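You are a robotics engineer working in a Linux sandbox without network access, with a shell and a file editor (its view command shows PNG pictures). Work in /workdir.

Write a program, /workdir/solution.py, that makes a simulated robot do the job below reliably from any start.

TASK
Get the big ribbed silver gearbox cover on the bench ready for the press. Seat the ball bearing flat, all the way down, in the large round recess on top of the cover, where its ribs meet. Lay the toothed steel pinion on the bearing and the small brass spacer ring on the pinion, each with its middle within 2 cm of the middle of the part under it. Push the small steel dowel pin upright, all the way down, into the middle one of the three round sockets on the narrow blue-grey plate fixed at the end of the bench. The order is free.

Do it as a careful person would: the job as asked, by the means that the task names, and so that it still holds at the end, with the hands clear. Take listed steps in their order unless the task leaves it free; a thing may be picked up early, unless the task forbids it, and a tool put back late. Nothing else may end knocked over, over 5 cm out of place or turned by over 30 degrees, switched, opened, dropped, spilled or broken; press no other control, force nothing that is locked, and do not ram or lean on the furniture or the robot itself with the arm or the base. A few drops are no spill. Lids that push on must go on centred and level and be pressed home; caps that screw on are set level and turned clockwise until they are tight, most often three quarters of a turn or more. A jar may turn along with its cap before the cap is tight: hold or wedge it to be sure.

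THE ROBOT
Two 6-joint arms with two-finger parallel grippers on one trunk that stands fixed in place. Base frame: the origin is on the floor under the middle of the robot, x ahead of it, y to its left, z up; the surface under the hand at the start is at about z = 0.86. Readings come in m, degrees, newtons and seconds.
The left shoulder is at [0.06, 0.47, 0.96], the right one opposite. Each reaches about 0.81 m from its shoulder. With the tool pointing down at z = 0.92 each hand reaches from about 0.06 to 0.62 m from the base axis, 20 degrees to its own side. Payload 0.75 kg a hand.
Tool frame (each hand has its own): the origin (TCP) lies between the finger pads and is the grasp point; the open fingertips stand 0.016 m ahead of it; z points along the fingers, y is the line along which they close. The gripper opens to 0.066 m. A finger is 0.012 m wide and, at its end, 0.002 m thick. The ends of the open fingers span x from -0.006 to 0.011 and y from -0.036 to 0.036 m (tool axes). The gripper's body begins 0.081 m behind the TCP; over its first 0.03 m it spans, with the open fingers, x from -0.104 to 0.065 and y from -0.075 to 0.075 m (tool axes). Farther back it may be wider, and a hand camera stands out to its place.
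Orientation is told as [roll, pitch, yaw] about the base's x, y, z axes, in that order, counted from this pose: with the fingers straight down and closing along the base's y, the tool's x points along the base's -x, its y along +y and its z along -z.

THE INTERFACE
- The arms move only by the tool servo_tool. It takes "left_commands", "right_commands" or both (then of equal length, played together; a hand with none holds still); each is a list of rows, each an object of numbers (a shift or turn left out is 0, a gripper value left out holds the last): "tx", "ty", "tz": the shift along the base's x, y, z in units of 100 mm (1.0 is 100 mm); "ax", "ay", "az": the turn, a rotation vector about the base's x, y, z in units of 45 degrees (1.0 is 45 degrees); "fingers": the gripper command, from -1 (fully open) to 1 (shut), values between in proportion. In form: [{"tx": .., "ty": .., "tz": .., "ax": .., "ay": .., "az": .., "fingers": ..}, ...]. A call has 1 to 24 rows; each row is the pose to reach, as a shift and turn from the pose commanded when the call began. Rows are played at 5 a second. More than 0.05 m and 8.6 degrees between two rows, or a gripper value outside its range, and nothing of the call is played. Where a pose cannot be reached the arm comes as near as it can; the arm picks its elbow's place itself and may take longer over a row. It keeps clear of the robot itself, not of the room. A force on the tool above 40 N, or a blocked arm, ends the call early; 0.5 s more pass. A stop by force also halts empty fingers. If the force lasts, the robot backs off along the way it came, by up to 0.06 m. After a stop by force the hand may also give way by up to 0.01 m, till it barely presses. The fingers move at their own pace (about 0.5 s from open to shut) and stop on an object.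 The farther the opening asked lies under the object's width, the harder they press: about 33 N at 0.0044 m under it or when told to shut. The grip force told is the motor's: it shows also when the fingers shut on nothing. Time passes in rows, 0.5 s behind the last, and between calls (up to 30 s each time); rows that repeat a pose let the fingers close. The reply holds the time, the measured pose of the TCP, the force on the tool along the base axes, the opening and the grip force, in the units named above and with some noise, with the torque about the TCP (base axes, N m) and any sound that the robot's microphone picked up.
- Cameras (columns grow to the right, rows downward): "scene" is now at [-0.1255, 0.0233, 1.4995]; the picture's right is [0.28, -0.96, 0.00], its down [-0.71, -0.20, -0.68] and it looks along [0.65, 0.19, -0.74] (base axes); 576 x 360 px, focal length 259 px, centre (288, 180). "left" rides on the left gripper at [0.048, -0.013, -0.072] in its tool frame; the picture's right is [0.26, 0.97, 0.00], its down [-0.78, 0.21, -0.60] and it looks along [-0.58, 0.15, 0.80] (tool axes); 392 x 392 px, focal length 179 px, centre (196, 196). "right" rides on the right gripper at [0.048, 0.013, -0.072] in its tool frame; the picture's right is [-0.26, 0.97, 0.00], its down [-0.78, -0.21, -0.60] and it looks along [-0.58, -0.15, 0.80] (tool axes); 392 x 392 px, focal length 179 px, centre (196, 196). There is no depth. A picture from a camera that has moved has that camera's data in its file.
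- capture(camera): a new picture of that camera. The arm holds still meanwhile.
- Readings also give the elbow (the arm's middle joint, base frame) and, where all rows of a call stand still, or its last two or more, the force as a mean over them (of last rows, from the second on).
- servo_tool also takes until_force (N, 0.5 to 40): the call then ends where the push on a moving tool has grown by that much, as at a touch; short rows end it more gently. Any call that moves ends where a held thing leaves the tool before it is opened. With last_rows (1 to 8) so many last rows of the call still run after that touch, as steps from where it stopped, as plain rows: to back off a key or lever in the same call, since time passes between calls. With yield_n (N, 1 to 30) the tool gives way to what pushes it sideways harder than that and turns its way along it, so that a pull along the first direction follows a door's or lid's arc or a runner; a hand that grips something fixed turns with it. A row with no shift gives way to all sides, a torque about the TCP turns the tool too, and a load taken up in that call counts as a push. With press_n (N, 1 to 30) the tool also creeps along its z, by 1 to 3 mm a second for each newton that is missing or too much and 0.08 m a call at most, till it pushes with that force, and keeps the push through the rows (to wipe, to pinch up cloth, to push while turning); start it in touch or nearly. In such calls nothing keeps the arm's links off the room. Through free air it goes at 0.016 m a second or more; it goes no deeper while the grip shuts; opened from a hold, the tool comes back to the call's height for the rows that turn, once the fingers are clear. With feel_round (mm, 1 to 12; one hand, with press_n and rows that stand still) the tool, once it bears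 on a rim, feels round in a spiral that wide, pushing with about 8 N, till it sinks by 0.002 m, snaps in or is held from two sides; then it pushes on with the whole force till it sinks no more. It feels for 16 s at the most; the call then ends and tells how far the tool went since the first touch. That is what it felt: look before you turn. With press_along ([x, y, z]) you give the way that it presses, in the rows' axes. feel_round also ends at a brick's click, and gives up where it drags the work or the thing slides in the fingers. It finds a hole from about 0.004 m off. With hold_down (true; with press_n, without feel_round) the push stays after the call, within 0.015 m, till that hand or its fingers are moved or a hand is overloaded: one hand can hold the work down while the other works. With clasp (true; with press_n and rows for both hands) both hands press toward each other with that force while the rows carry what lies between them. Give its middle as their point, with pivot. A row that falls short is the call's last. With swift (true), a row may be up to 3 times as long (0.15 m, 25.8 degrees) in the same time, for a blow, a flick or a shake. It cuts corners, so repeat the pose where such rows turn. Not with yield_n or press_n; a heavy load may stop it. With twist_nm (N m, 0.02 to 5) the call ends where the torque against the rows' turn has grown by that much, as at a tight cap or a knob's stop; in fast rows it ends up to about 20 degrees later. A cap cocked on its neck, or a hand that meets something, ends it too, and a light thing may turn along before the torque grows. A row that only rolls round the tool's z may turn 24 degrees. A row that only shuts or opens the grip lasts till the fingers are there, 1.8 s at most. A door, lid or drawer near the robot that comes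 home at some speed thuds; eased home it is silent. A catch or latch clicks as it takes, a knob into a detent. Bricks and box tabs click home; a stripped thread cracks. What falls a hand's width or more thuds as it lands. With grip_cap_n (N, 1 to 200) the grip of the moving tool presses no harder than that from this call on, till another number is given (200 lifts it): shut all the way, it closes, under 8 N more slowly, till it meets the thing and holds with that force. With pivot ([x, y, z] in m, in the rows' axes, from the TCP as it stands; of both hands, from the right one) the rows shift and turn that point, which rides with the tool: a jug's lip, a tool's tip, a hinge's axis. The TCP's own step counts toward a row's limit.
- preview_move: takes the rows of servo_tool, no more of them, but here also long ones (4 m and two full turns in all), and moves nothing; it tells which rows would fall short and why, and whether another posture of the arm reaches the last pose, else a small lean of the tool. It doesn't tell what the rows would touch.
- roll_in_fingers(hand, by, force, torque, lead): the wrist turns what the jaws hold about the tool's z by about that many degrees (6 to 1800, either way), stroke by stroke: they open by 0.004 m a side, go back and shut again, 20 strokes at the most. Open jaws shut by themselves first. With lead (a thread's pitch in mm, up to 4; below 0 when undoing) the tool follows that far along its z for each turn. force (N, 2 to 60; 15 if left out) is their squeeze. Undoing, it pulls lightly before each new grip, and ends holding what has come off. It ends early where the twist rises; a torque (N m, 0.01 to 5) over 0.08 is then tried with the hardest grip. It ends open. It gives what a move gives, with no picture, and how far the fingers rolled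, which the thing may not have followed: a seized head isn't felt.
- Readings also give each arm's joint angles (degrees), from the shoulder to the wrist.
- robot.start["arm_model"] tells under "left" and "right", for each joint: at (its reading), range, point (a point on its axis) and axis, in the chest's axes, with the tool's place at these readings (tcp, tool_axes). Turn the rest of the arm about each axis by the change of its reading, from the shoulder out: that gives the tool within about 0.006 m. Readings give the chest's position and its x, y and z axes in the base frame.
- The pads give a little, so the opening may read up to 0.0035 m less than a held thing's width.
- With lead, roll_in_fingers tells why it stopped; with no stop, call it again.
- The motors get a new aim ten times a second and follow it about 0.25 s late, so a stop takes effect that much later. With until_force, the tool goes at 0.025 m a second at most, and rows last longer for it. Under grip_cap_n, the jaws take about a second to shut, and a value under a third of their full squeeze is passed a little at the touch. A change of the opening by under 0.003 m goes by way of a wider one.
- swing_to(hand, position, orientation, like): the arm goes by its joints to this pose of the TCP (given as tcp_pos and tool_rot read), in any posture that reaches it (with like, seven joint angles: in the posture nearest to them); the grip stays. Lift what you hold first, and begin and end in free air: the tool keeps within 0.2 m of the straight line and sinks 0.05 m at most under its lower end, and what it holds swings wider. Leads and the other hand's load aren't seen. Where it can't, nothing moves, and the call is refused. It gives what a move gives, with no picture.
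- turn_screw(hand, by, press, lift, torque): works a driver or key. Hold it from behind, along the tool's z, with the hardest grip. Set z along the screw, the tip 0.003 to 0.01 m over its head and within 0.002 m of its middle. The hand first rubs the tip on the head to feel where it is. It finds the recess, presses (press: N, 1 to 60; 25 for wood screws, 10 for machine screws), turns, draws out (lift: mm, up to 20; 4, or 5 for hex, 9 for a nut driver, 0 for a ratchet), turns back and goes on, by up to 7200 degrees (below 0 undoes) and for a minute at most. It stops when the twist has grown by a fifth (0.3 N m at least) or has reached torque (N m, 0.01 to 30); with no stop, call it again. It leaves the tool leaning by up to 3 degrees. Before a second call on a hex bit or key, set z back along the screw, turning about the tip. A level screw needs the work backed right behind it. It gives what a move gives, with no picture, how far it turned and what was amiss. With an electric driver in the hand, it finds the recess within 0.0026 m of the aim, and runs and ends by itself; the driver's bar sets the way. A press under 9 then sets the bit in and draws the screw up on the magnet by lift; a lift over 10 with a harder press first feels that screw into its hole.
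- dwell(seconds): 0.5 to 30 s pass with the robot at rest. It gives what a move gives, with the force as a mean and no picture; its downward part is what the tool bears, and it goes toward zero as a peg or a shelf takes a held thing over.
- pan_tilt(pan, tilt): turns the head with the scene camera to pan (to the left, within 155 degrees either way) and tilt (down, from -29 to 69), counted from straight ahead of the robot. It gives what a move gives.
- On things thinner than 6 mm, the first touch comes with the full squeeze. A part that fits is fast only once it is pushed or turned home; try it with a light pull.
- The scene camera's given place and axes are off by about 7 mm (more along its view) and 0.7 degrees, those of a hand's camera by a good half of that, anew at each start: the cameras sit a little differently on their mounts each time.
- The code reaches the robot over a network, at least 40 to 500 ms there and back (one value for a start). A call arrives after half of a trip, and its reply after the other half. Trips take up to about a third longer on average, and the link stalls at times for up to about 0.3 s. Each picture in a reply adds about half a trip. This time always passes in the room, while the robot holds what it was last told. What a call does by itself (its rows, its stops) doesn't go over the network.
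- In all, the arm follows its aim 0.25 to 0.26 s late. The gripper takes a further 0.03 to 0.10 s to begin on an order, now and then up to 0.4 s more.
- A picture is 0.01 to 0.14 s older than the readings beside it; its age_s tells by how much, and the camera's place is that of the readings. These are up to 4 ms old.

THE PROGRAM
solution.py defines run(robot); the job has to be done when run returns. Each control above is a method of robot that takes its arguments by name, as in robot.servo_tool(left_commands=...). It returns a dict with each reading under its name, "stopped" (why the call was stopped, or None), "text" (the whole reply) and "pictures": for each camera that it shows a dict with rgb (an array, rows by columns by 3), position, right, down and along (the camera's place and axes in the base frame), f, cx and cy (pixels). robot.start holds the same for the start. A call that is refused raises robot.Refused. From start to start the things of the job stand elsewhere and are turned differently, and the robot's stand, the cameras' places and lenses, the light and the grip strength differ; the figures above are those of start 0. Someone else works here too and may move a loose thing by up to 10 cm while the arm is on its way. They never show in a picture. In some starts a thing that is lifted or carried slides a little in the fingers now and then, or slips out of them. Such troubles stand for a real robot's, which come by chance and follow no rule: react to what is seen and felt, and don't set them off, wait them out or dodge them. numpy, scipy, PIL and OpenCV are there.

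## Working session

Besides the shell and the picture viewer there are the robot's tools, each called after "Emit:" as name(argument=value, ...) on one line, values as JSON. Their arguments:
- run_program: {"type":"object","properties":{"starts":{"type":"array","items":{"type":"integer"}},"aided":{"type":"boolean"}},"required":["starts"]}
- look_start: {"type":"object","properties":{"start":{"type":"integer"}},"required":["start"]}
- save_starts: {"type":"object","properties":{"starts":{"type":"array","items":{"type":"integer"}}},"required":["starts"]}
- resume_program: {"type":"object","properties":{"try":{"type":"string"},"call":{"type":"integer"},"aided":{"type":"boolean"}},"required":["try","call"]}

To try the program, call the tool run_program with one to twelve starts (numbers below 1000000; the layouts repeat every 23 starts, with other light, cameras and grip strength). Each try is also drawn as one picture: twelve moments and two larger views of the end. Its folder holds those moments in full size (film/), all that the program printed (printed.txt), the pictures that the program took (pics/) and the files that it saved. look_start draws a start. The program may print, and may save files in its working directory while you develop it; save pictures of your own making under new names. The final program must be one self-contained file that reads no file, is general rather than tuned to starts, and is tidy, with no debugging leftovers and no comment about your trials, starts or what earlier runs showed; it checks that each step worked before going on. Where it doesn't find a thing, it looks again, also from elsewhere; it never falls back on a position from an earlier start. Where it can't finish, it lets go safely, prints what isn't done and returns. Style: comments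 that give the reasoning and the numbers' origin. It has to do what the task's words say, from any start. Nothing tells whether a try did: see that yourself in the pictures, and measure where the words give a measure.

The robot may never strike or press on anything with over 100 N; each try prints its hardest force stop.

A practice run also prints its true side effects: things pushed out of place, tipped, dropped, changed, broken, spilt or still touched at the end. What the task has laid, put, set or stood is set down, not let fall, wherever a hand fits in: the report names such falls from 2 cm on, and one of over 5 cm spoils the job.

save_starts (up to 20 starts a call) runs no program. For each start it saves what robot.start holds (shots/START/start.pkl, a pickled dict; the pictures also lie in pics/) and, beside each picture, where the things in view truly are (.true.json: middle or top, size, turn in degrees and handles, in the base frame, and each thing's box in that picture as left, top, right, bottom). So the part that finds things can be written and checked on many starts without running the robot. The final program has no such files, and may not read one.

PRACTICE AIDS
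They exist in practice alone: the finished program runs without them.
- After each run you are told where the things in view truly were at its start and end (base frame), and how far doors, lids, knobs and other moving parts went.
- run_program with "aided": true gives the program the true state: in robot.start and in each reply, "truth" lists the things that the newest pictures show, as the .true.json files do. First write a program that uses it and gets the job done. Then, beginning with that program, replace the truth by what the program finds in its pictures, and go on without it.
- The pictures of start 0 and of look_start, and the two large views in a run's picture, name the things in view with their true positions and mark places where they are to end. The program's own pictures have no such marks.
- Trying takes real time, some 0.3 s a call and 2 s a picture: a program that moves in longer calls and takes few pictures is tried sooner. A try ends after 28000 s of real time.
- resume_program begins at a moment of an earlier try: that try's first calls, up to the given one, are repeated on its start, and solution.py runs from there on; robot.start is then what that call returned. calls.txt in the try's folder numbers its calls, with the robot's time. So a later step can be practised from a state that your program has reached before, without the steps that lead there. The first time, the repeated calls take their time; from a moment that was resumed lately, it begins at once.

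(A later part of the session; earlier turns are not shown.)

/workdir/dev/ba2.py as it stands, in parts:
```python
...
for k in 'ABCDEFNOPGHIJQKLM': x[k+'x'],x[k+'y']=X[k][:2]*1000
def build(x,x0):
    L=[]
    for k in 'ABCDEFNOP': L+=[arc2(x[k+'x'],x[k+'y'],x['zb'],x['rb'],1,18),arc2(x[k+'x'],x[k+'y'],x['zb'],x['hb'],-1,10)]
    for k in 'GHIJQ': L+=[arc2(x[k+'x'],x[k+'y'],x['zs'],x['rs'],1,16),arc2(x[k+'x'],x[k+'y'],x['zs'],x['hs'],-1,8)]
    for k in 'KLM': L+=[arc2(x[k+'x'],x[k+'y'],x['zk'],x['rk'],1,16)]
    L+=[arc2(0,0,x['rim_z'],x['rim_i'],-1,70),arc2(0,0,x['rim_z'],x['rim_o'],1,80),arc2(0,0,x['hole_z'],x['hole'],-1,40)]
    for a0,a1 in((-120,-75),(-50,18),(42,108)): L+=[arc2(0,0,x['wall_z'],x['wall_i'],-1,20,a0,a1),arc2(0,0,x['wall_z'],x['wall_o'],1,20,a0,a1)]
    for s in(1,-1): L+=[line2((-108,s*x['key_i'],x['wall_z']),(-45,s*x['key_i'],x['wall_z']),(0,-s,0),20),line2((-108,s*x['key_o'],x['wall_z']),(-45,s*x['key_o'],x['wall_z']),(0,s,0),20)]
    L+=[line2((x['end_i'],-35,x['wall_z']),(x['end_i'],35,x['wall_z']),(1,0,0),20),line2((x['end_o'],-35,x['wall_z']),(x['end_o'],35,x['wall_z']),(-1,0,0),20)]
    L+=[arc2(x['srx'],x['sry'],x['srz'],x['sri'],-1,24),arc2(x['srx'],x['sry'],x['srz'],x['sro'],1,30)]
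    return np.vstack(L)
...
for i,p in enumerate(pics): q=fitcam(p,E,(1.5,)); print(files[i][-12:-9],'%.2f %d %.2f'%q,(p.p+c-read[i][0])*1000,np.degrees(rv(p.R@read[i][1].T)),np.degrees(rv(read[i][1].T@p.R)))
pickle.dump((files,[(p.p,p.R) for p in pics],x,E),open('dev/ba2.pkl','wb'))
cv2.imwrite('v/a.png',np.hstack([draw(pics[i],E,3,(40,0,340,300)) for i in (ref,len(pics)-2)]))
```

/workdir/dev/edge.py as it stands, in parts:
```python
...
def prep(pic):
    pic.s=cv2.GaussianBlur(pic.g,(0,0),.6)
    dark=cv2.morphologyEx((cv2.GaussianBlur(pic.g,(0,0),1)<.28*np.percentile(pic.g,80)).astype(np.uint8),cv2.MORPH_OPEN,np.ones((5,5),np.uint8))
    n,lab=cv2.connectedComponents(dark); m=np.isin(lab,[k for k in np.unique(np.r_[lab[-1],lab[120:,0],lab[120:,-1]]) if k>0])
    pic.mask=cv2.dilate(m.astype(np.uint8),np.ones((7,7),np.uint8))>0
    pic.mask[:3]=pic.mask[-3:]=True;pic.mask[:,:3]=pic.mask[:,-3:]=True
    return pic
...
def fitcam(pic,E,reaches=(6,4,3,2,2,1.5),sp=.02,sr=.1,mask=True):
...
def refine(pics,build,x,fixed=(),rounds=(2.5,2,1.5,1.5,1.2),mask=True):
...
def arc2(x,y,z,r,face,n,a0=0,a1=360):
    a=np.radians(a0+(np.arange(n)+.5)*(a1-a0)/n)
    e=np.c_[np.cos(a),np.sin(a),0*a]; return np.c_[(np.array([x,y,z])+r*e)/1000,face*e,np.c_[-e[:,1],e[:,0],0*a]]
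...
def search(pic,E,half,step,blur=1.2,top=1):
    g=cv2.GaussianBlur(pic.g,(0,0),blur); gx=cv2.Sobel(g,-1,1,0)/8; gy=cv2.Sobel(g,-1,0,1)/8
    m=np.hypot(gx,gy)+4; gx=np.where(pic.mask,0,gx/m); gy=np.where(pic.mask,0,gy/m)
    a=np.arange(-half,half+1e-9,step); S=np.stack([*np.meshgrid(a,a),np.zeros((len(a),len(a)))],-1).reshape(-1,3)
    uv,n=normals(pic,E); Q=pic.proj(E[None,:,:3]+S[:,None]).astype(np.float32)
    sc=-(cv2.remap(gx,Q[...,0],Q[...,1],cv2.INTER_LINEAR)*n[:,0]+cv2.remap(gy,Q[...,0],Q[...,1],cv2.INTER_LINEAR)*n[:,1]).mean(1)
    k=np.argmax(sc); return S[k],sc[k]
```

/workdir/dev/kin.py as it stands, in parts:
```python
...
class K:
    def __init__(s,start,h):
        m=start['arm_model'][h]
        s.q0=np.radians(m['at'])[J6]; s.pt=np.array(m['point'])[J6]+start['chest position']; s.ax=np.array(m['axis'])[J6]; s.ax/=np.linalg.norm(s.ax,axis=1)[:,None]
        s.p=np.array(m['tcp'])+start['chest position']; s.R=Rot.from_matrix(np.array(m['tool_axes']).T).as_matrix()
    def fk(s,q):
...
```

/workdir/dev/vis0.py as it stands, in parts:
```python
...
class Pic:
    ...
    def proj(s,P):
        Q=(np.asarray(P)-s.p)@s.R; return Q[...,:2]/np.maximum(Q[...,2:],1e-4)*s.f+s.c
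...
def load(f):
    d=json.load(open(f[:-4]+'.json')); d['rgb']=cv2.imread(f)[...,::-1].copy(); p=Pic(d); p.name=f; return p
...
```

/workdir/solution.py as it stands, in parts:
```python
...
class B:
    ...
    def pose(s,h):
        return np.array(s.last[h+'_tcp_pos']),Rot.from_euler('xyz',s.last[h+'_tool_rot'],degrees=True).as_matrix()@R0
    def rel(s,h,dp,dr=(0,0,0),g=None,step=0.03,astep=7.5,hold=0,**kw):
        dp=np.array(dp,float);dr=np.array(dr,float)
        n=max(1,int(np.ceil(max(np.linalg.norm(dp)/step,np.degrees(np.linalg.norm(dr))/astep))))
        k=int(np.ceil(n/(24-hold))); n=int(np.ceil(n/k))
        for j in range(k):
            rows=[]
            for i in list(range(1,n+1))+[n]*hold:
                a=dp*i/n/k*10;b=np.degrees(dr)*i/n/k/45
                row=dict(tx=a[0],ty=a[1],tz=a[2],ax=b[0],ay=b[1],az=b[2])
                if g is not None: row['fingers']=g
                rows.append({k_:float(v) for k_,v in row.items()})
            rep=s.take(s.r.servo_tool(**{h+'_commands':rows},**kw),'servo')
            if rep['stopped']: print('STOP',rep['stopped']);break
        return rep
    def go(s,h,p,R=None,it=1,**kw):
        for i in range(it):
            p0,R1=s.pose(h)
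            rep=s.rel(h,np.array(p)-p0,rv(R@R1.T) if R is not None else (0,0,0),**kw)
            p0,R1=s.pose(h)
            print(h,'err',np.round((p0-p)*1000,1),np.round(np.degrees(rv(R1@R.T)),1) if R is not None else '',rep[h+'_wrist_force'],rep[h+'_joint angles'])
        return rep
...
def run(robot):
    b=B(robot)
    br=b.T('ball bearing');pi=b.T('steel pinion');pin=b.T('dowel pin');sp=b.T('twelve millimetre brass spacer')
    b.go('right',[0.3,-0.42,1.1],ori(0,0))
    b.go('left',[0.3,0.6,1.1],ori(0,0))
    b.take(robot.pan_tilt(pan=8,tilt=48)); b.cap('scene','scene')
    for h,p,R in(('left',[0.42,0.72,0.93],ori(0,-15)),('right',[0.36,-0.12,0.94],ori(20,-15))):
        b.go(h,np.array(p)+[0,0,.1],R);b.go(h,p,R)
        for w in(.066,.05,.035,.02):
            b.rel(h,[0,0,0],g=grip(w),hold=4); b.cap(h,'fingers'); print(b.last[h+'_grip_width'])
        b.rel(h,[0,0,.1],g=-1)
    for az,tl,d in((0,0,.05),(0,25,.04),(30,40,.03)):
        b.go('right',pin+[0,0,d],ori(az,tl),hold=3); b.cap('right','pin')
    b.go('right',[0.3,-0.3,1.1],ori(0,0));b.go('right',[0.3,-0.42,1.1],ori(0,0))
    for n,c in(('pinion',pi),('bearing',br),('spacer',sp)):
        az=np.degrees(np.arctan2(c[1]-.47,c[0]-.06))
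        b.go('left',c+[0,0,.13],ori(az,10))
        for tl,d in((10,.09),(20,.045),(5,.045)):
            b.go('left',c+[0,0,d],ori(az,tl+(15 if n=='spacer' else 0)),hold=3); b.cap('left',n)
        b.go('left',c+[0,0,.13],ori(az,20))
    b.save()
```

View /workdir/v/a.png

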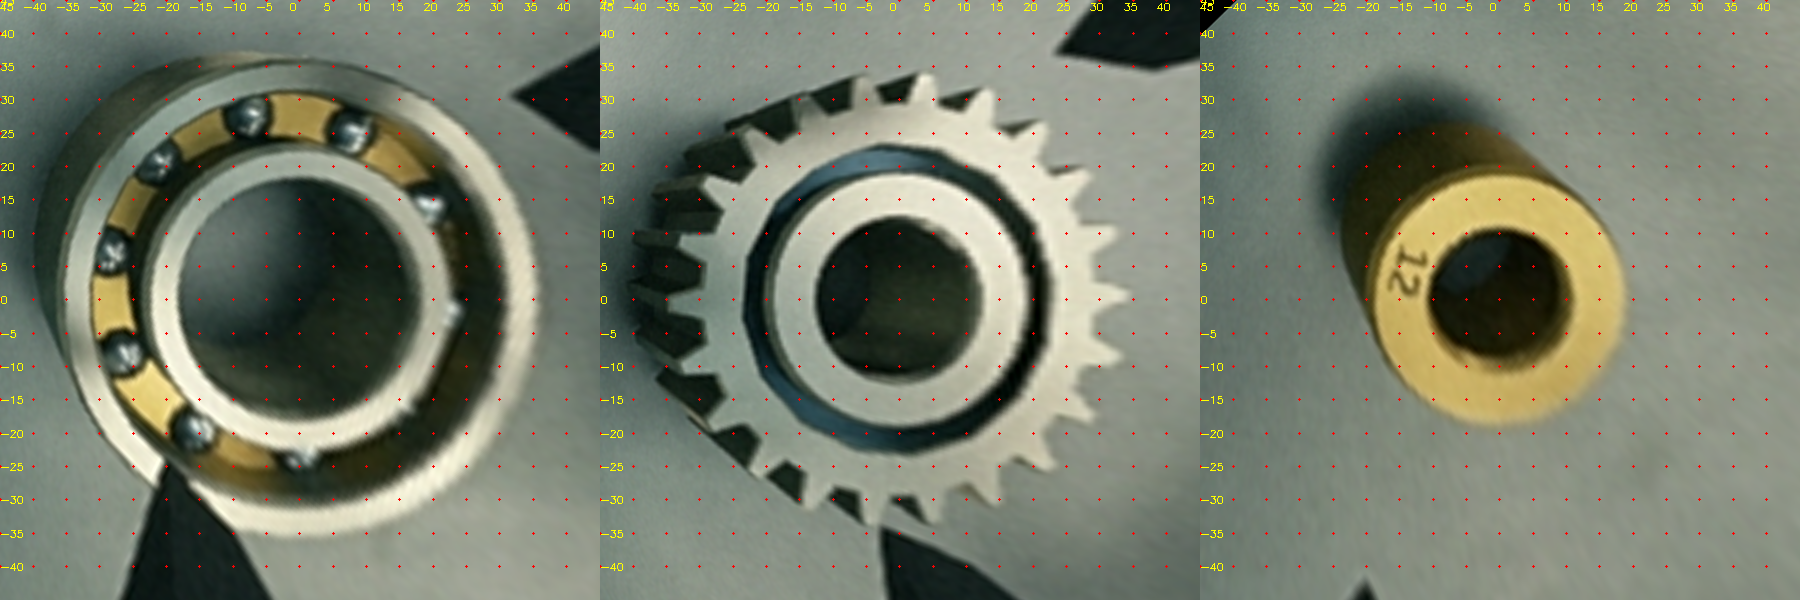

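```bash
cd /workdir; cat > /tmp/a.py <<'E'
import sys; sys.path.insert(0,'dev')
from edge import *
np.set_printoptions(precision=1,suppress=True,linewidth=200)
files,poses,x,E=pickle.load(open('dev/ba2.pkl','rb'))
src=open('dev/ba2.py').read(); exec(src[src.index('def build'):src.index('pics=[')])
pics=[prep(load(f)) for f in files]
for p,ps in zip(pics,poses): p.p,p.R=ps[0]*1.05,ps[1]
x={k:v*1.05 for k,v in x.items()}; x['end_i']=-121.5;x['end_o']=-126
x,sd=refine(pics,build,x,fixed=('hole_z','Nx','Dx'),rounds=(5,4,3,2,1.5,1.5,1.2))
print({k:round(float(v),2) for k,v in x.items()})
E=build(x,x); print([round(fitcam(p,E,(1.5,))[0],2) for p in pics])
pickle.dump((files,[(p.p,p.R) for p in pics],x,E),open('dev/ba2s.pkl','wb'))
# scale check: bearing centre (truth -205,-144, top -34) and pinion (-230,130,-29) seen in the same pictures
Bm=np.vstack([arc2(0,0,0,r,f,60) for r,f in((35.3,1),(31.2,-1),(22.36,1),(18.4,-1))]); Pm=np.vstack([arc2(0,0,0,r,f,60) for r,f in((23.36,-1),(18.92,1),(12.6,-1))])
import copy
for M,c in((Bm,np.array([-.205,-.144,-.034])),(Pm,np.array([-.23,.13,-.029]))):
  for p in pics:
    u=p.proj(c)
    if u.min()<22 or u.max()>370: continue
    q=copy.copy(p); q.p=p.p-c; s,v=search(q,M,.015,.001); q.p=q.p-s; f=fitcam(q,M,(3,2,1.5),sr=.0005)
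    if f[0]>.6: print(p.name[-12:-9],'%.2f'%f[0],(p.p-q.p)*1000,c*1000,p.p*1000)
E
python3 /tmp/a.py
```

```text
{'zb': -11.63, 'rb': 11.35, 'hb': 5.07, 'zs': 8.02, 'rs': 8.63, 'hs': 3.77, 'zk': 18.55, 'rk': 6.52, 'rim_z': 12.25, 'rim_i': 37.11, 'rim_o': 43.34, 'hole': 21.89, 'hole_z': 0.0, 'wall_z': 17.12, 'wall_i': 53.18, 'wall_o': 57.78, 'key_i': 40.57, 'key_o': 44.98, 'end_i': -120.39, 'end_o': -124.96, 'srx': -85.22, 'sry': -18.07, 'srz': 8.2, 'sri': 12.89, 'sro': 17.13, 'Ax': -81.76, 'Ay': 121.48, 'Bx': -5.18, 'By': 146.18, 'Cx': 72.66, 'Cy': 126.43, 'Dx': 127.82, 'Dy': 68.57, 'Ex': 144.29, 'Ey': -15.31, 'Fx': 114.3, 'Fy': -89.77, 'Nx': -133.82, 'Ny': 59.73, 'Ox': -136.54, 'Oy': -60.22, 'Px': -122.59, 'Py': -191.04, 'Gx': -18.47, 'Gy': 106.8, 'Hx': 104.05, 'Hy': -28.06, 'Ix': -100.12, 'Iy': -70.6, 'Jx': -75.07, 'Jy': -141.04, 'Qx': 69.47, 'Qy': 82.74, 'Kx': -27.82, 'Ky': 48.66, 'Lx': 48.74, 'Ly': 27.8, 'Mx': 28.27, 'My': -48.53}
[np.float64(0.76), np.float64(0.9), np.float64(0.82), np.float64(0.95), np.float64(0.9), np.float64(0.94), np.float64(0.92), np.float64(0.95), np.float64(0.93), np.float64(0.88), np.float64(0.87), np.float64(0.88), np.float64(0.94), np.float64(0.93), np.float64(0.94), np.float64(0.96), np.float64(0.95), np.float64(0.9), np.float64(0.92), np.float64(0.92), np.float64(0.97), np.float64(0.83), np.float64(0.94), np.float64(0.9), np.float64(0.91)]
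292 0.83 [-206.  -145.   -35.8] [-205. -144.  -34.] [-180.4   72.8  176.9]
298 0.79 [-203.6 -139.3  -29.3] [-205. -144.  -34.] [-124.6  102.6  210.3]
309 0.85 [-206.2 -144.9  -35.2] [-205. -144.  -34.] [-171.2  -11.7  173.6]
326 0.86 [-206.4 -144.9  -35.1] [-205. -144.  -34.] [-171.9   70.8  228.6]
324 0.95 [-228.4  126.8  -18.7] [-230.  130.  -29.] [-176.2   42.1  209.8]
```

```bash
cd /workdir; mkdir -p src
cat > src/1_geometry.py <<'E'
"""Get the gearbox cover ready for the press.

The left arm seats the bearing and lays the pinion and the spacer on it; the
right arm stands the dowel pin in the middle socket.

The arms read a centimetre or more wrong, while the bearing has 0.5 mm of play
and the pin 1 mm.  So the head camera only tells roughly where things are.
All fine work goes by the hand cameras: an edge model of each part is fitted to
the picture, which gives its pose against the fingers seen in the same camera.
Lengths are in metres, except in the tables of the parts' shapes (millimetres).
"""
import itertools

import cv2
import numpy as np

MM = 0.001
DEG = np.pi / 180
UP = np.array([0.0, 0.0, 1.0])
BENCH = 0.86    # height of the bench top, as the robot's description gives it


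class Trouble(Exception):
    """A step did not work out; the caller looks again and retries."""


# ---------------------------------------------------------------- geometry

def turn(vector):
    """Rotation matrix of a rotation vector."""
    return cv2.Rodrigues(np.array(vector, float))[0]


def turn_vector(rotation):
    """Rotation vector of a rotation matrix."""
    skew = (rotation - rotation.T)[[2, 0, 1], [1, 2, 0]] / 2
    sine, cosine = np.linalg.norm(skew), (np.trace(rotation) - 1) / 2
    if sine < 1e-6:
        return skew if cosine > 0 else cv2.Rodrigues(rotation.copy())[0].ravel()
    return skew * np.arctan2(sine, cosine) / sine


def pose(place=(0, 0, 0), rotation=np.eye(3)):
    """4 x 4 pose; rounded axes are squared up."""
    u, _, vt = np.linalg.svd(rotation)
    out = np.eye(4)
    out[:3, :3], out[:3, 3] = u @ vt, place
    return out


inverse = np.linalg.inv


def carry(frame, points):
    """Points given in a frame, told in the frame's parent."""
    return np.asarray(points) @ frame[:3, :3].T + frame[:3, 3]


def raised(frame, height):
    return pose(height * UP) @ frame


def gap(goal, frame):
    """Shift and turn (base axes) that take frame to goal."""
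    return np.r_[goal[:3, 3] - frame[:3, 3], turn_vector(goal[:3, :3] @ frame[:3, :3].T)]


def nudged(frame, step):
    """The frame shifted, and turned about its own origin."""
    return pose(frame[:3, 3] + step[:3], turn(step[3:]) @ frame[:3, :3])


def levelling(axis):
    """The shortest turn that takes an axis straight up."""
    normal = np.cross(axis, UP)
    sine = np.linalg.norm(normal)
    return turn(normal * np.arctan2(sine, axis[2]) / max(sine, 1e-9))


def slant(frame):
    return np.arccos(np.clip(frame[2, 2], -1, 1))


def facing(heading, lean, spin=0.0):
    """Tool axes: fingers down, leaning forward towards heading, spun about their length."""
    return turn(heading * UP) @ turn([0, -lean, 0]) @ np.diag([-1.0, 1, -1]) @ turn(spin * UP)


def wrapped(angle):
    return (angle + np.pi) % (2 * np.pi) - np.pi


E
cat > src/2_shapes.py <<'E'
# ------------------------------------------------------------------ shapes
# A shape is a table of edge samples: the point, the direction from the bright
# side of the edge to the dark one, and the edge's own direction.  Flat machined
# tops show brighter than the bevels, walls and holes round them, so most edges
# are the borders of top faces.  The sizes were measured on close-up pictures.

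DISC, HOLE = 1, -1


def circle(radius, z, kind, x=0.0, y=0.0, span=(0, 360), step=3.0):
    count = max(10, int((span[1] - span[0]) * DEG * radius / step))
    angle = (span[0] + (np.arange(count) + 0.5) * (span[1] - span[0]) / count) * DEG
    out = np.c_[np.cos(angle), np.sin(angle), np.zeros(count)]
    return np.c_[([x, y, z] + radius * out) * MM, kind * out, np.cross(UP, out)]


def line(start, end, dark, step=3.0):
    run = np.subtract(end, start)
    length = np.linalg.norm(run)
    count = max(3, int(length / step))
    points = start + run * (np.arange(count)[:, None] + 0.5) / count
    return np.c_[points * MM, np.tile(np.r_[dark, run / length], (count, 1))]


def cover_edges():
    """The cover's top, from the middle of the recess's floor."""
    edges = [circle(21.8, 0, HOLE), circle(36.95, 12.2, HOLE), circle(43.2, 12.2, DISC),
             circle(12.85, 8.2, HOLE, -84.9, -18.0), circle(17.05, 8.2, DISC, -84.9, -18.0)]
    for x, y in [(-81.4, 121.0), (-5.2, 145.6), (72.4, 125.9), (127.3, 68.3), (143.7, -15.2),
                 (113.8, -89.4), (-133.3, 59.5), (-136.0, -60.0), (-122.1, -190.3)]:
        edges += [circle(11.3, -11.6, DISC, x, y), circle(5.05, -11.6, HOLE, x, y)]   # bolt bosses
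    for x, y in [(-18.4, 106.4), (103.6, -27.9), (-99.7, -70.3), (-74.8, -140.5), (69.2, 82.4)]:
        edges += [circle(8.6, 8.0, DISC, x, y), circle(3.75, 8.0, HOLE, x, y)]        # inner bosses
    for x, y in [(-27.7, 48.5), (48.5, 27.7), (28.2, -48.3)]:
        edges.append(circle(6.5, 18.5, DISC, x, y))
    # The keyhole-shaped wall round the recess: arcs between those three studs, and three sides.
    for span in [(-120, -75), (-50, 18), (42, 108)]:
        edges += [circle(52.95, 17.05, HOLE, span=span), circle(57.55, 17.05, DISC, span=span)]
    for half, end, out in [(40.4, -119.9, -1), (44.8, -124.5, 1)]:
        edges.append(line((end, -33, 17.05), (end, 33, 17.05), (-out, 0, 0)))
        edges += [line((-108, side * half, 17.05), (-45, side * half, 17.05), (0, side * out, 0))
                  for side in (1, -1)]
    return np.vstack(edges)


def plate_edges():
    """Three bushings in a row along x, from the floor of the middle one; the plate is darker than the bench."""
    edges = []
    for x in (-65, 0, 65):
        edges += [circle(19.15, 26.7, DISC, x, step=2), circle(7.6, 26.7, HOLE, x, step=2)]
    for side in (1, -1):
        edges += [line((-92, side * 35.15, 0), (92, side * 35.15, 0), (0, -side, 0), 4),
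                  line((side * 100.5, -28, 0), (side * 100.5, 28, 0), (-side, 0, 0), 4)]
    return np.vstack(edges)


def finger_edges(opening):
    """Outline of the black fingers in the tool frame: tip, back edge and front ridge of each."""
    edges = []
    for side in (1, -1):
        def at(x, y, z):
            return x, side * (opening / MM / 2 + y), z
        edges += [line(at(-2, 0, 14.8), at(5, 0, 15.3), (0, 0, -1), 0.6),
                  line(at(-2, 0.3, 12), at(-20.7, 5.5, -40), (1, 0, 0), 1.8),
                  line(at(8.9, 3.1, 14), at(13, 11.1, -5.5), (-1, 0, 0), 1)]
    return np.vstack(edges)


class Shape:
    def __init__(self, name, edges, level, height=0.0, radius=0.0, bore=0.0):
        self.name, self.edges = name, edges
        self.level = level      # height of the shape's origin while it stands on the bench
        self.height, self.radius, self.bore = height * MM, radius * MM, bore * MM


def ring(name, height, radius, bore, circles):
    """A ring-shaped part, from the middle of its underside."""
    edges = np.vstack([circle(r, height, kind, step=2) for r, kind in circles])
    return Shape(name, edges, BENCH, height, radius, bore)


COVER = Shape("cover", cover_edges(), BENCH + 0.051, height=12.2, radius=36.5)
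PLATE = Shape("socket plate", plate_edges(), BENCH + 0.008, height=26.7, radius=7)
BEARING = ring("bearing", 17, 36, 17.5, [(35.2, DISC), (31.1, HOLE), (22.3, DISC), (18.35, HOLE)])
PINION = ring("pinion", 22, 36, 12.5, [(24.4, HOLE), (19.75, DISC), (13.15, HOLE)])
SPACER = ring("spacer", 12, 19, 10.5, [(18.6, DISC), (10.95, HOLE)])


E
cat > src/3_view.py <<'E'
# ------------------------------------------------------------------ vision

def sample(image, pixels):
    pixels = pixels.astype(np.float32)
    return cv2.remap(image, pixels[..., 0], pixels[..., 1], cv2.INTER_LINEAR)


def camera_pose(picture):
    return pose(picture["position"], np.array([picture[k] for k in ("right", "down", "along")]).T)


class Fit:
    """A shape's pose, its covariance, and how many of the edge samples in view agree with it."""

    def __init__(self, frame, cover, hits, seen):
        self.pose, self.cover, self.hits = frame, cover, hits
        self.share = hits / max(seen, 1)


class View:
    """A picture and the pose of the camera that took it."""

    def __init__(self, picture, camera, fingers=True):
        self.rgb, self.camera, self.focal = np.ascontiguousarray(picture["rgb"]), camera, picture["f"]
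        self.middle = np.array([picture["cx"], picture["cy"]]) - 0.5    # pixel centres are whole numbers here
        grey = cv2.cvtColor(self.rgb, cv2.COLOR_RGB2GRAY).astype(np.float32)
        self.raw = grey * 170 / np.percentile(grey, 80)                  # the same contrast in any light
        self.grey = cv2.GaussianBlur(self.raw, (0, 0), 0.6)
        self.hidden = self.finger_mask() if fingers else np.zeros(grey.shape, bool)
        self.hidden[:3] = self.hidden[-3:] = self.hidden[:, :3] = self.hidden[:, -3:] = True

    def finger_mask(self):
        """The fingers are the near-black areas that reach in from the picture's lower border."""
        dark = (cv2.GaussianBlur(self.raw, (0, 0), 1) < 48).astype(np.uint8)
        label = cv2.connectedComponents(cv2.morphologyEx(dark, cv2.MORPH_OPEN, np.ones((5, 5))))[1]
        low = len(label) // 3
        border = np.unique(np.r_[label[-1], label[low:, 0], label[low:, -1]])
        return cv2.dilate(np.isin(label, border[border > 0]).astype(np.uint8), np.ones((7, 7))) > 0

    def project(self, points):
        local = (points - self.camera[:3, 3]) @ self.camera[:3, :3]
        return local[..., :2] / np.maximum(local[..., 2:], 0.005) * self.focal + self.middle

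    def blocked(self, pixels):
        column, row = np.clip(np.round(pixels), 0, np.array(self.grey.shape[::-1]) - 1).astype(int).T
        return self.hidden[row, column]

    def outline(self, edges, frame):
        """The edge samples in space and in the picture, and the picture's normals towards their dark sides."""
        points = carry(frame, edges[:, :3])
        pixels = self.project(points)
        dark, along = (self.project(points + 1e-4 * edges[:, k:k + 3] @ frame[:3, :3].T) - pixels for k in (3, 6))
        normals = np.c_[-along[:, 1], along[:, 0]]
        normals *= (np.sign((normals * dark).sum(1)) / (np.linalg.norm(normals, axis=1) + 1e-12))[:, None]
        return points, pixels, normals

    def nearest_edges(self, pixels, normals, reach):
        """Along each normal the best fall in brightness: its distance, its weight, and whether it is in view."""
        steps = np.arange(-reach - 1, reach + 1.01, 0.5)
        profile = sample(self.grey, pixels[:, None] + steps[:, None] * normals[:, None])
        fall, steps = profile[:, :-2] - profile[:, 2:], steps[2:-2]
        before, here, after = fall[:, :-2], fall[:, 1:-1], fall[:, 2:]
        peak = (here >= before) & (here > after)
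        # Past a clear contrast, being near counts for more than being strong.
        merit = peak * np.minimum(here, 25 + 0.2 * here) * np.exp(-0.5 * (steps / reach) ** 2)
        best = np.arange(len(pixels)), merit.argmax(1)
        bend = np.minimum(before[best] - 2 * here[best] + after[best], -1e-3)
        distance = steps[best[1]] + np.clip(0.25 * (before[best] - after[best]) / bend, -0.5, 0.5)
        seen = ~self.blocked(pixels) & ~self.blocked(pixels + distance[:, None] * normals)
        return distance, (seen & peak[best]) * np.clip((here[best] - 3) / 15, 0, 1), seen

    def fit(self, edges, frame, prior, reaches=(4, 3, 2, 2, 1.5), expected=None):
        """Move a shape till its edges lie on the picture's.  prior: covariance of the expected pose."""
        expected = frame if expected is None else expected
        stiffness = inverse(prior)
        for reach in reaches:
            _, pixels, normals = self.outline(edges, frame)
            distance, weight, seen = self.nearest_edges(pixels, normals, reach)
            found = pixels + distance[:, None] * normals
            for spread in (reach / 2, reach / 3, reach / 4, reach / 4):
                points = carry(frame, edges[:, :3])
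                miss = ((found - self.project(points)) * normals).sum(1)
                local = (points - self.camera[:3, 3]) @ self.camera[:3, :3]
                depth = np.maximum(local[:, 2:], 0.005)
                slope = np.c_[normals, -(normals * local[:, :2]).sum(1, keepdims=True) / depth]
                slope = slope * self.focal / depth @ self.camera[:3, :3].T
                jacobian = np.c_[slope, np.cross(points - frame[:3, 3], slope)]
                # Samples scatter by 0.3 px, but neighbours err together, so each counts as 0.7 px.
                trust = weight / (1 + (miss / spread) ** 2) ** 2 / 0.7 ** 2
                cover = inverse(jacobian.T @ (jacobian * trust[:, None]) + stiffness)
                frame = nudged(frame, cover @ (jacobian.T @ (trust * miss) + stiffness @ gap(expected, frame)))
        return Fit(frame, cover, int(((weight > 0.2) & (np.abs(miss) < 0.8)).sum()), int(seen.sum()))

    def scores(self, edges, frame, shifts, blur=1.2, samples=130):
        """For each shift of the shape, how well the picture's gradients agree with its edges (1 at best)."""
        smooth = cv2.GaussianBlur(self.raw, (0, 0), blur)
        gradient = np.dstack([cv2.Sobel(smooth, -1, 1, 0), cv2.Sobel(smooth, -1, 0, 1)]) / 8
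        gradient *= (~self.hidden / (np.linalg.norm(gradient, axis=2) + 4))[..., None]
        edges = edges[np.linspace(0, len(edges) - 1, min(samples, len(edges))).astype(int)]
        points = carry(frame, edges[:, :3])
        out = []
        for part in np.array_split(shifts, len(shifts) // 500 + 1):     # normals change little within a part
            normals = self.outline(edges, pose(part.mean(0)) @ frame)[2]
            out.append(-(sample(gradient, self.project(points + part[:, None])) * normals).sum(2).mean(1))
        return np.concatenate(out)

    def search(self, edges, frame, half, step, rises=(0.0,), count=3, **options):
        """The best few poses of a shape within half of frame sideways and at the given rises."""
        side = np.arange(-half, half + step / 2, step)
        shifts = np.stack(np.meshgrid(side, side, rises), -1).reshape(-1, 3)
        tile = np.floor(shifts[:, :2] / 0.05)
        shifts = shifts[np.lexsort((tile[:, 0], tile[:, 1]))]
        scores = self.scores(edges, frame, shifts, **options)
        best = []
        for _ in range(count):
            shift = shifts[scores.argmax()]
            best.append((scores.max(), pose(shift) @ frame))
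            scores[np.linalg.norm(shifts[:, :2] - shift[:2], axis=1) < 4 * step] = -1
        return best


def spread(shift, rise, tilt, spin):
    """Covariance of a pose from its standard deviations."""
    return np.diag(np.square([shift, shift, rise, tilt, tilt, spin]))


E
cat > src/4_arm.py <<'E'
# -------------------------------------------------------------------- arms

JOINTS = [0, 1, 3, 4, 5, 6]     # the third of the seven readings belongs to no joint
# Friction makes each joint trail its command by this much before it moves at all, and a
# small move misses by about JITTER (both measured with slow ramps to and fro).
PLAY = np.array([0.17, 1.15, 0.6, 0.2, 0.2, 0.3]) * DEG
JITTER = np.array([0.05, 0.12, 0.15, 0.1, 0.1, 0.1]) * DEG
FULL_OPENING = 0.066
TIP = np.array([3.6, 0, 15.3]) * MM     # middle of the fingertips' end edges in the tool frame
TIP_HALF_WIDTH = 5 * MM


def tool_at(tip, rotation):
    """The tool pose whose fingertips' lowest corner is level with tip, their middle over it."""
    middle = np.add(tip, TIP_HALF_WIDTH * abs(rotation[2, 0]) * UP)
    return pose(middle - rotation @ TIP, rotation)


class Arm:
    """One arm and its camera.  Poses are true ones: the readings plus joint offsets learnt from pictures."""

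    def __init__(self, robot, side):
        self.robot, self.side = robot, side
        start = robot.start
        model = start["arm_model"][side]
        chest = pose(start["chest position"], np.array(start["chest axes"]).T)
        self.home = np.array(model["at"])[JOINTS] * DEG
        self.limits = np.array(model["range"])[JOINTS].T * DEG
        self.points = carry(chest, model["point"])[JOINTS]
        axes = np.array(model["axis"])[JOINTS] @ chest[:3, :3].T
        self.axes = axes / np.linalg.norm(axes, axis=1)[:, None]
        self.home_tool = chest @ pose(model["tcp"], np.array(model["tool_axes"]).T)
        self.shoulder = self.points[1]
        self.joints = self.home.copy()
        self.slack = np.zeros(6)                    # where each command stands within its joint's play
        self.offsets = np.zeros(6)
        self.doubt = np.diag(np.square([1.5, 2.5, 2.5, 2.5, 2.5, 2.0])) * DEG ** 2   # 2 to 6 degrees in all
        self.opening = start[side + "_grip_width"]
        self.stopped = None
        self.told_mount = inverse(self.home_tool) @ camera_pose(start["pictures"][side])
        self.mount = self.told_mount

    # Kinematics.

    def forward(self, joints):
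        """Tool pose and Jacobian."""
        frame, axes, points = np.eye(4), [], []
        for axis, point, angle in zip(self.axes, self.points, joints - self.home):
            axes.append(frame[:3, :3] @ axis)
            points.append(carry(frame, point))
            step = np.eye(4)
            step[:3, :3] = turn(axis * angle)
            step[:3, 3] = point - step[:3, :3] @ point
            frame = frame @ step
        frame = frame @ self.home_tool
        return frame, np.r_[np.cross(axes, frame[:3, 3] - np.array(points)).T, np.transpose(axes)]

    def jacobian_at(self, point):
        frame, jacobian = self.forward(self.joints + self.offsets)
        jacobian[:3] += np.cross(jacobian[3:].T, point - frame[:3, 3]).T
        return jacobian

    def solve(self, goal, joints):
        for _ in range(60):
            frame, jacobian = self.forward(joints)
            miss = gap(goal, frame)
            if np.abs(miss).max() < 1e-6:
                return joints
            step = np.linalg.solve(jacobian.T @ jacobian + 1e-6 * np.eye(6), jacobian.T @ miss)
            joints = joints + step * min(1, 0.3 / np.abs(step).max())
        return None

    def posture(self, goal):
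        """Joint readings that put the tool at goal, elbow up and wrist down; None if it is out of reach."""
        # The elbow stays bent by 38 degrees or more: on a straighter arm the joints' friction
        # reads as up to 30 N and can trip the 40 N stop.
        low = np.maximum(self.limits[0] + 4 * DEG, np.array([-180, -180, 38, -100, 8, -180]) * DEG)
        high = np.minimum(self.limits[1] - 4 * DEG, np.array([180, 180, 180, 100, 180, 180]) * DEG)
        waist = self.home[0] + self.axes[0, 2] * wrapped(self.heading(goal[:3, 3]) - self.heading(self.points[4]))
        seeds = [np.r_[waist, np.array([10, 90, 0, 60, spin]) * DEG] for spin in (0, 120, -120)]
        for seed in [self.joints + self.offsets] + seeds:
            joints = self.solve(goal, seed)
            if joints is not None:
                joints = wrapped(joints - self.offsets)
                if (joints > low).all() and (joints < high).all():
                    return joints
        return None

    def heading(self, place):
        return np.arctan2(place[1] - self.shoulder[1], place[0] - self.shoulder[0])

    @property
    def tool(self):
        return self.forward(self.joints + self.offsets)[0]

    @property
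    def tip(self):
        return carry(self.tool, TIP)

    # Readings and pictures.

    def note(self, joints, commanded=0.0):
        """Take new joint readings, and keep track of the play that is used up."""
        self.slack = np.clip(self.slack + commanded - (joints - self.joints), -PLAY, PLAY)
        self.joints = joints

    def read(self, reply, commanded=0.0):
        """Joint angles are rounded to 0.1 degree, so the finer TCP reading polishes them."""
        joints = np.array(reply[self.side + "_joint angles"])[JOINTS] * DEG
        frame, jacobian = self.forward(joints)
        slope = jacobian[:3]
        miss = reply[self.side + "_tcp_pos"] - frame[:3, 3]
        joints += slope.T @ np.linalg.solve(slope @ slope.T + (0.15 * MM / (0.04 * DEG)) ** 2 * np.eye(3), miss)
        self.note(joints, commanded)
        self.opening = reply[self.side + "_grip_width"]
        self.stopped = reply["stopped"]

    def picture(self):
        picture = self.robot.capture(camera=self.side)["pictures"][self.side]
        joints = self.solve(camera_pose(picture) @ inverse(self.told_mount), self.joints)
        if joints is not None:
            self.note(joints)
        return picture

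    def look(self):
        picture = self.picture()
        return View(picture, self.tool @ self.mount)

    def calibrate(self, picture):
        """Find how the camera truly sits (up to 10 mm off) from the outline of the open fingers."""
        view = View(picture, self.told_mount, fingers=False)
        view.raw = np.minimum(view.raw, 70)     # nothing but black fingers against anything brighter
        edges = finger_edges(self.opening)
        frame = view.search(edges, pose(), 0.014, MM, np.arange(-14, 15) * MM, count=1, blur=1.5, samples=60)[0][1]
        fit = view.fit(edges, frame, spread(4 * MM, 4 * MM, 0.35 * DEG, 0.35 * DEG), expected=pose())
        self.mount = inverse(fit.pose) @ self.told_mount
        return fit.share > 0.7

    def doubt_at(self, point):
        """Covariance of the pose in which the camera shows a thing at point; the arm also flexes a little."""
        jacobian = self.jacobian_at(point)
        return jacobian @ self.doubt @ jacobian.T + spread(1.5 * MM, 1.5 * MM, 0.25 * DEG, 0.25 * DEG)

    def learn(self, view, fit, level):
        """A thing that lies flat at a known height shows the error of the joint offsets (a Kalman step)."""
        told = np.ix_([2, 3, 4], [2, 3, 4])
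        place = fit.pose[:3, 3]
        miss = np.r_[level - place[2], turn_vector(levelling(fit.pose[:3, 2]))[:2]]
        before = self.doubt_at(place)[told]
        gain = self.doubt @ self.jacobian_at(place)[2:5].T @ inverse(before)
        self.offsets = self.offsets + gain @ miss
        self.doubt = self.doubt - gain @ (before - fit.cover[told]) @ gain.T + (0.15 * DEG) ** 2 * np.eye(6)
        camera = self.tool @ self.mount
        fit.pose, view.camera = camera @ inverse(view.camera) @ fit.pose, camera

    # Motion.

    def send(self, rows, **options):
        try:
            return self.robot.servo_tool(**{self.side + "_commands": rows}, **options)
        except self.robot.Refused as refusal:
            raise Trouble(f"the {self.side} arm refused a move: {refusal}") from None

    def drive(self, path, hold=2, relax=True, opening=None):
        """Follow joint readings, each command led by the joint's play; relax ends in the middle of the play."""
        slack, last = self.slack, self.joints
        commands = [last + slack]
        for joints in path:
            slack = np.where(np.abs(joints - last) > 1e-5, PLAY * np.sign(joints - last), slack)
            commands.append(joints + slack)
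            last = joints
        commands += [commands[-1]] * hold + [last] * relax
        rows = commands[:1]
        for command in commands[1:]:    # a row may be 0.05 m and 8.6 degrees long
            step = gap(self.forward(command)[0], self.forward(rows[-1])[0])
            count = int(max(np.linalg.norm(step[:3]) / 0.044, np.linalg.norm(step[3:]) / (7.8 * DEG))) + 1
            rows += list(np.linspace(rows[-1], command, count + 1)[1:])
        moved = np.abs(last - self.joints) > 2 * PLAY
        for first in range(0, len(rows) - 1, 24):
            part = rows[first:first + 25]
            origin = self.forward(part[0])[0]
            steps = [gap(self.forward(row)[0], origin) / np.repeat([0.1, 45 * DEG], 3) for row in part[1:]]
            steps = [dict(zip(("tx", "ty", "tz", "ax", "ay", "az"), step.tolist())) for step in steps]
            if opening is not None:
                steps[0]["fingers"] = 1 - 2 * opening / FULL_OPENING
            self.read(self.send(steps), part[-1] - part[0])
            if self.stopped:
                self.slack = np.zeros(6)
                return
        self.slack = np.where(moved, 0 if relax else slack, self.slack)

    def move(self, *goals, speed=0.15, **options):
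        """Go through tool poses, turning the joints evenly between them and easing in and out."""
        stops = [self.joints]
        for goal in goals:
            stops.append(self.posture(goal))
            if stops[-1] is None:
                raise Trouble(f"the {self.side} arm does not reach {np.round(goal[:3, 3], 2)}")
        steps = [gap(self.forward(b)[0], self.forward(a)[0]) for a, b in zip(stops, stops[1:])]
        seconds = np.cumsum([0] + [max(np.linalg.norm(step[:3]) / speed, np.abs(b - a).max() / (30 * DEG), 0.01)
                                   for step, a, b in zip(steps, stops, stops[1:])])
        share = np.linspace(0, 1, int(seconds[-1] * 6) + 3)[1:]
        times = seconds[-1] * (share - 0.4 * np.sin(2 * np.pi * share) / (2 * np.pi))
        self.drive(np.array([np.interp(times, seconds, column) for column in np.transpose(stops)]).T, **options)
        if self.stopped:
            raise Trouble(f"the {self.side} arm was stopped: {self.stopped}")

    def trim(self, goal, point=TIP, across=0.5 * MM, height=MM, tilt=DEG, tries=4):
        """Bring a point of the tool to its place at goal, moving as few of the sticky joints as will do."""
        weight = 1 / np.array([across, across, height, tilt, tilt, 3 * tilt])
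        for _ in range(tries):
            here = self.tool @ pose(point)
            miss = weight * gap(goal @ pose(point), here)
            if np.abs(miss).max() < 1:
                return
            slope = weight[:, None] * self.jacobian_at(here[:3, 3])
            options = []
            for chosen in itertools.product((0, 1), repeat=6):
                part = slope * chosen
                step = np.linalg.solve(part.T @ part + np.eye(6) / (10 * DEG) ** 2, part.T @ miss)
                options.append((np.sum((miss - part @ step) ** 2) + np.sum((part * JITTER) ** 2), step))
            step = min(options, key=lambda option: option[0])[1]
            if not step.any():
                return
            self.drive([self.joints + step / 2, self.joints + step], hold=3)

    def sink(self, depth, **options):
        """Lower the hand by the shoulder alone: friction locks the other joints, so it keeps its line."""
        step = np.eye(6)[1] * -depth / self.jacobian_at(self.tip)[2, 1]
        shares = np.linspace(0, 1, int(abs(depth) / (3 * MM)) + 3)[1:]
        self.drive([self.joints + share * step for share in shares], **options)

    def grip(self, opening, rows=5):
        self.drive([], hold=rows, relax=False, opening=opening)


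E
cat > dev/hook.py <<'E'

# ---- dev hook
import pickle, traceback
np.set_printoptions(precision=1,suppress=True,linewidth=200)
LOG=[];TRUTH={};LAST={}
class Spy:
    def __init__(s,r):
        s._r=r; s.start=r.start; s.Refused=r.Refused; s._n=0; s._take('start',{},r.start)
    def _take(s,n,kw,rep):
        for t in rep.get('truth') or []: TRUTH[t['name']]=t
        LAST.update(rep); LOG.append(('call',n,kw,dict(rep)))
        if rep.get('stopped'): print('  [stop]',rep['stopped'])
    def __getattr__(s,n):
        def f(**kw):
            rep=getattr(s._r,n)(**kw); s._take(n,kw,rep); return rep
        return f
NAMES=dict(cover='cover bearing seat',bearing='ball bearing',pinion='steel pinion',spacer='twelve millimetre brass spacer',pin='dowel pin',plate='middle dowel socket')
def true(n):
    t=TRUTH[NAMES[n]]; return np.array(t.get('centre',t.get('top')))
def tr(n):
    t=TRUTH.get(NAMES[n],{}); return '%s %s tilt %s'%(n,t.get('centre'),t.get('tilt'))
_fit=View.fit
def _spyfit(self,edges,frame,*a,**k):
    f=_fit(self,edges,frame,*a,**k); LOG.append(('fit',edges.astype(np.float32),inverse(self.camera)@f.pose,f.share,f.hits,inverse(self.camera)@frame)); return f
View.fit=_spyfit
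_run=run
def run(robot):
    try: _run(Spy(robot))
    except Exception: traceback.print_exc()
    pickle.dump(LOG,open('log.pkl','wb'))
E
cat > dev/t1.py <<'E'
def locate(arm,shape,guess,half=0.03):
    view=arm.look(); prior=arm.doubt_at(guess[:3,3]); sz=np.sqrt(prior[2,2])
    k=[2,3,4]; P=spread(.05,1,1,10*DEG); P[np.ix_(k,k)]=prior[np.ix_(k,k)]
    rises=np.arange(-2,2.1,max(.5,3*MM/sz))*sz if sz>3*MM else (0,)
    exp=pose([*guess[:2,3],shape.level],levelling(guess[:3,2])@guess[:3,:3])
    fits=[view.fit(shape.edges,f,P,(8,6,4,3,2,2,1.5) if shape is COVER else (4,3,2,2,1.5),expected=exp) for s,f in view.search(shape.edges,exp,half,1.5*MM,rises)]
    fit=max(fits,key=lambda f:f.hits); z=fit.pose[2,3]; sl=slant(fit.pose)
    if fit.share>.55: arm.learn(view,fit,shape.level)
    print(shape.name,'share %.2f hits %d'%(fit.share,fit.hits),'dz %.1f slant %.1f'%((z-shape.level)/MM,sl/DEG),'->',fit.pose[:3,3]/MM,'%.1f'%(slant(fit.pose)/DEG),'off',arm.offsets/DEG)
    return fit.pose
def inhand(arm,shape,held,view=None):
    view=view or arm.look(); f=view.fit(shape.edges,arm.tool@held,spread(3*MM,3*MM,4*DEG,DEG),(6,4,3,2,2,1.5)); h=inverse(arm.tool)@f.pose
    print('  held share %.2f hits %d'%(f.share,f.hits),'change',gap(h,held)/np.repeat([MM,DEG],3),'w %.1f'%(arm.opening/MM),tr(shape.name),f.pose[:3,3]/MM,'%.1f'%(slant(f.pose)/DEG)); return h
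def run(robot):
    L=Arm(robot,'left'); R=Arm(robot,'right'); print(L.calibrate(robot.start['pictures']['left']),R.calibrate(robot.start['pictures']['right']))
    R.move(pose([.3,-.42,1.1],facing(0,0)))
    s=true('cover'); hs=L.heading(s); lean=20*DEG; u=np.array([np.cos(hs),np.sin(hs),0])
    L.move(tool_at(s-.04*u+.11*UP,facing(hs,10*DEG))); seat=locate(L,COVER,pose(s))
    side=SIDE
    for shape,depth,op in((BEARING,10*MM,.034),(PINION,13*MM,.036),(SPACER,10*MM,.06)):
        b=true(shape.name); hb=L.heading(b); ln=lean if shape is not SPACER else 30*DEG; Rb=facing(hb,ln); mid=(shape.radius+shape.bore)/2*side*(shape is not SPACER)
        L.move(raised(L.tool,.02),tool_at([*b[:2],1.0],Rb),tool_at([*b[:2],.94],Rb)); part=locate(L,shape,pose(b))
        def grasp(part): return tool_at(part[:3,3]+(shape.height-depth)*UP+mid*Rb[:,1],Rb)
        L.move(raised(grasp(part),depth+.014),opening=op); part=locate(L,shape,part,.009)
        g=grasp(part); L.trim(raised(g,depth+.006)); L.move(raised(g,.002),speed=.03); print('  at',gap(g,L.tool)/np.repeat([MM,DEG],3)); L.trim(g); print('  at',gap(g,L.tool)/np.repeat([MM,DEG],3))
        held=inverse(L.tool)@part; held=inhand(L,shape,held)
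        L.grip(0,8); held=inhand(L,shape,held)
        L.move(raised(L.tool,.05),speed=.08); held=inhand(L,shape,held)
        Rs=facing(hs,ln); base={BEARING:COVER.height,PINION:.017,SPACER:.039}[shape]
        def over(seat,h):
            Rr=levelling(Rs@held[:3,2])@Rs; return pose(seat[:3,3]+(base+h)*UP-Rr@held[:3,3],Rr)
        up=L.tool.copy(); up[2,3]=over(seat,.045)[2,3]
        L.move(up,over(seat,.045),speed=.12); L.move(over(seat,.02)); 
        for k in range(5 if shape is BEARING else 2):
            seat=locate(L,COVER,seat,.012); 
            held=inhand(L,shape,held)
            e=inverse(seat)@L.tool@held; print('  rel',e[:3,3]/MM,e[:2,2]/DEG)
            if k and np.hypot(*e[:2,3])<.4*MM: break
            L.trim(over(seat,.005),held[:3,3],across=.3*MM,height=1.5*MM,tilt=.6*DEG)
        z=L.tip[2]; L.sink(.018,relax=False); print('  sank',(z-L.tip[2])/MM,LAST['left_wrist_force'])
        seat=locate(L,COVER,seat,.006); held=inhand(L,shape,held); e=inverse(seat)@L.tool@held; print('  rel',e[:3,3]/MM,e[:2,2]/DEG)
        L.drive([L.joints]); L.grip(op-.004); L.move(raised(L.tool,.04),speed=.05); L.grip(.066); L.look(); print('  END',tr(shape.name))
SIDE=-1
E
cat > dev/build.sh <<'E'
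#!/bin/bash
# build.sh            -> clean program; build.sh hook -> with logging; build.sh FILE -> library + FILE + logging
cd /workdir
if [ -z "$1" ]; then cat src/*.py > solution.py; elif [ "$1" = hook ]; then cat src/*.py dev/hook.py > solution.py; else cat src/*.py $1 dev/hook.py > solution.py; fi
python3 -m py_compile solution.py
E
chmod +x dev/build.sh; dev/build.sh dev/t1.py
```

```text
(no output)
```

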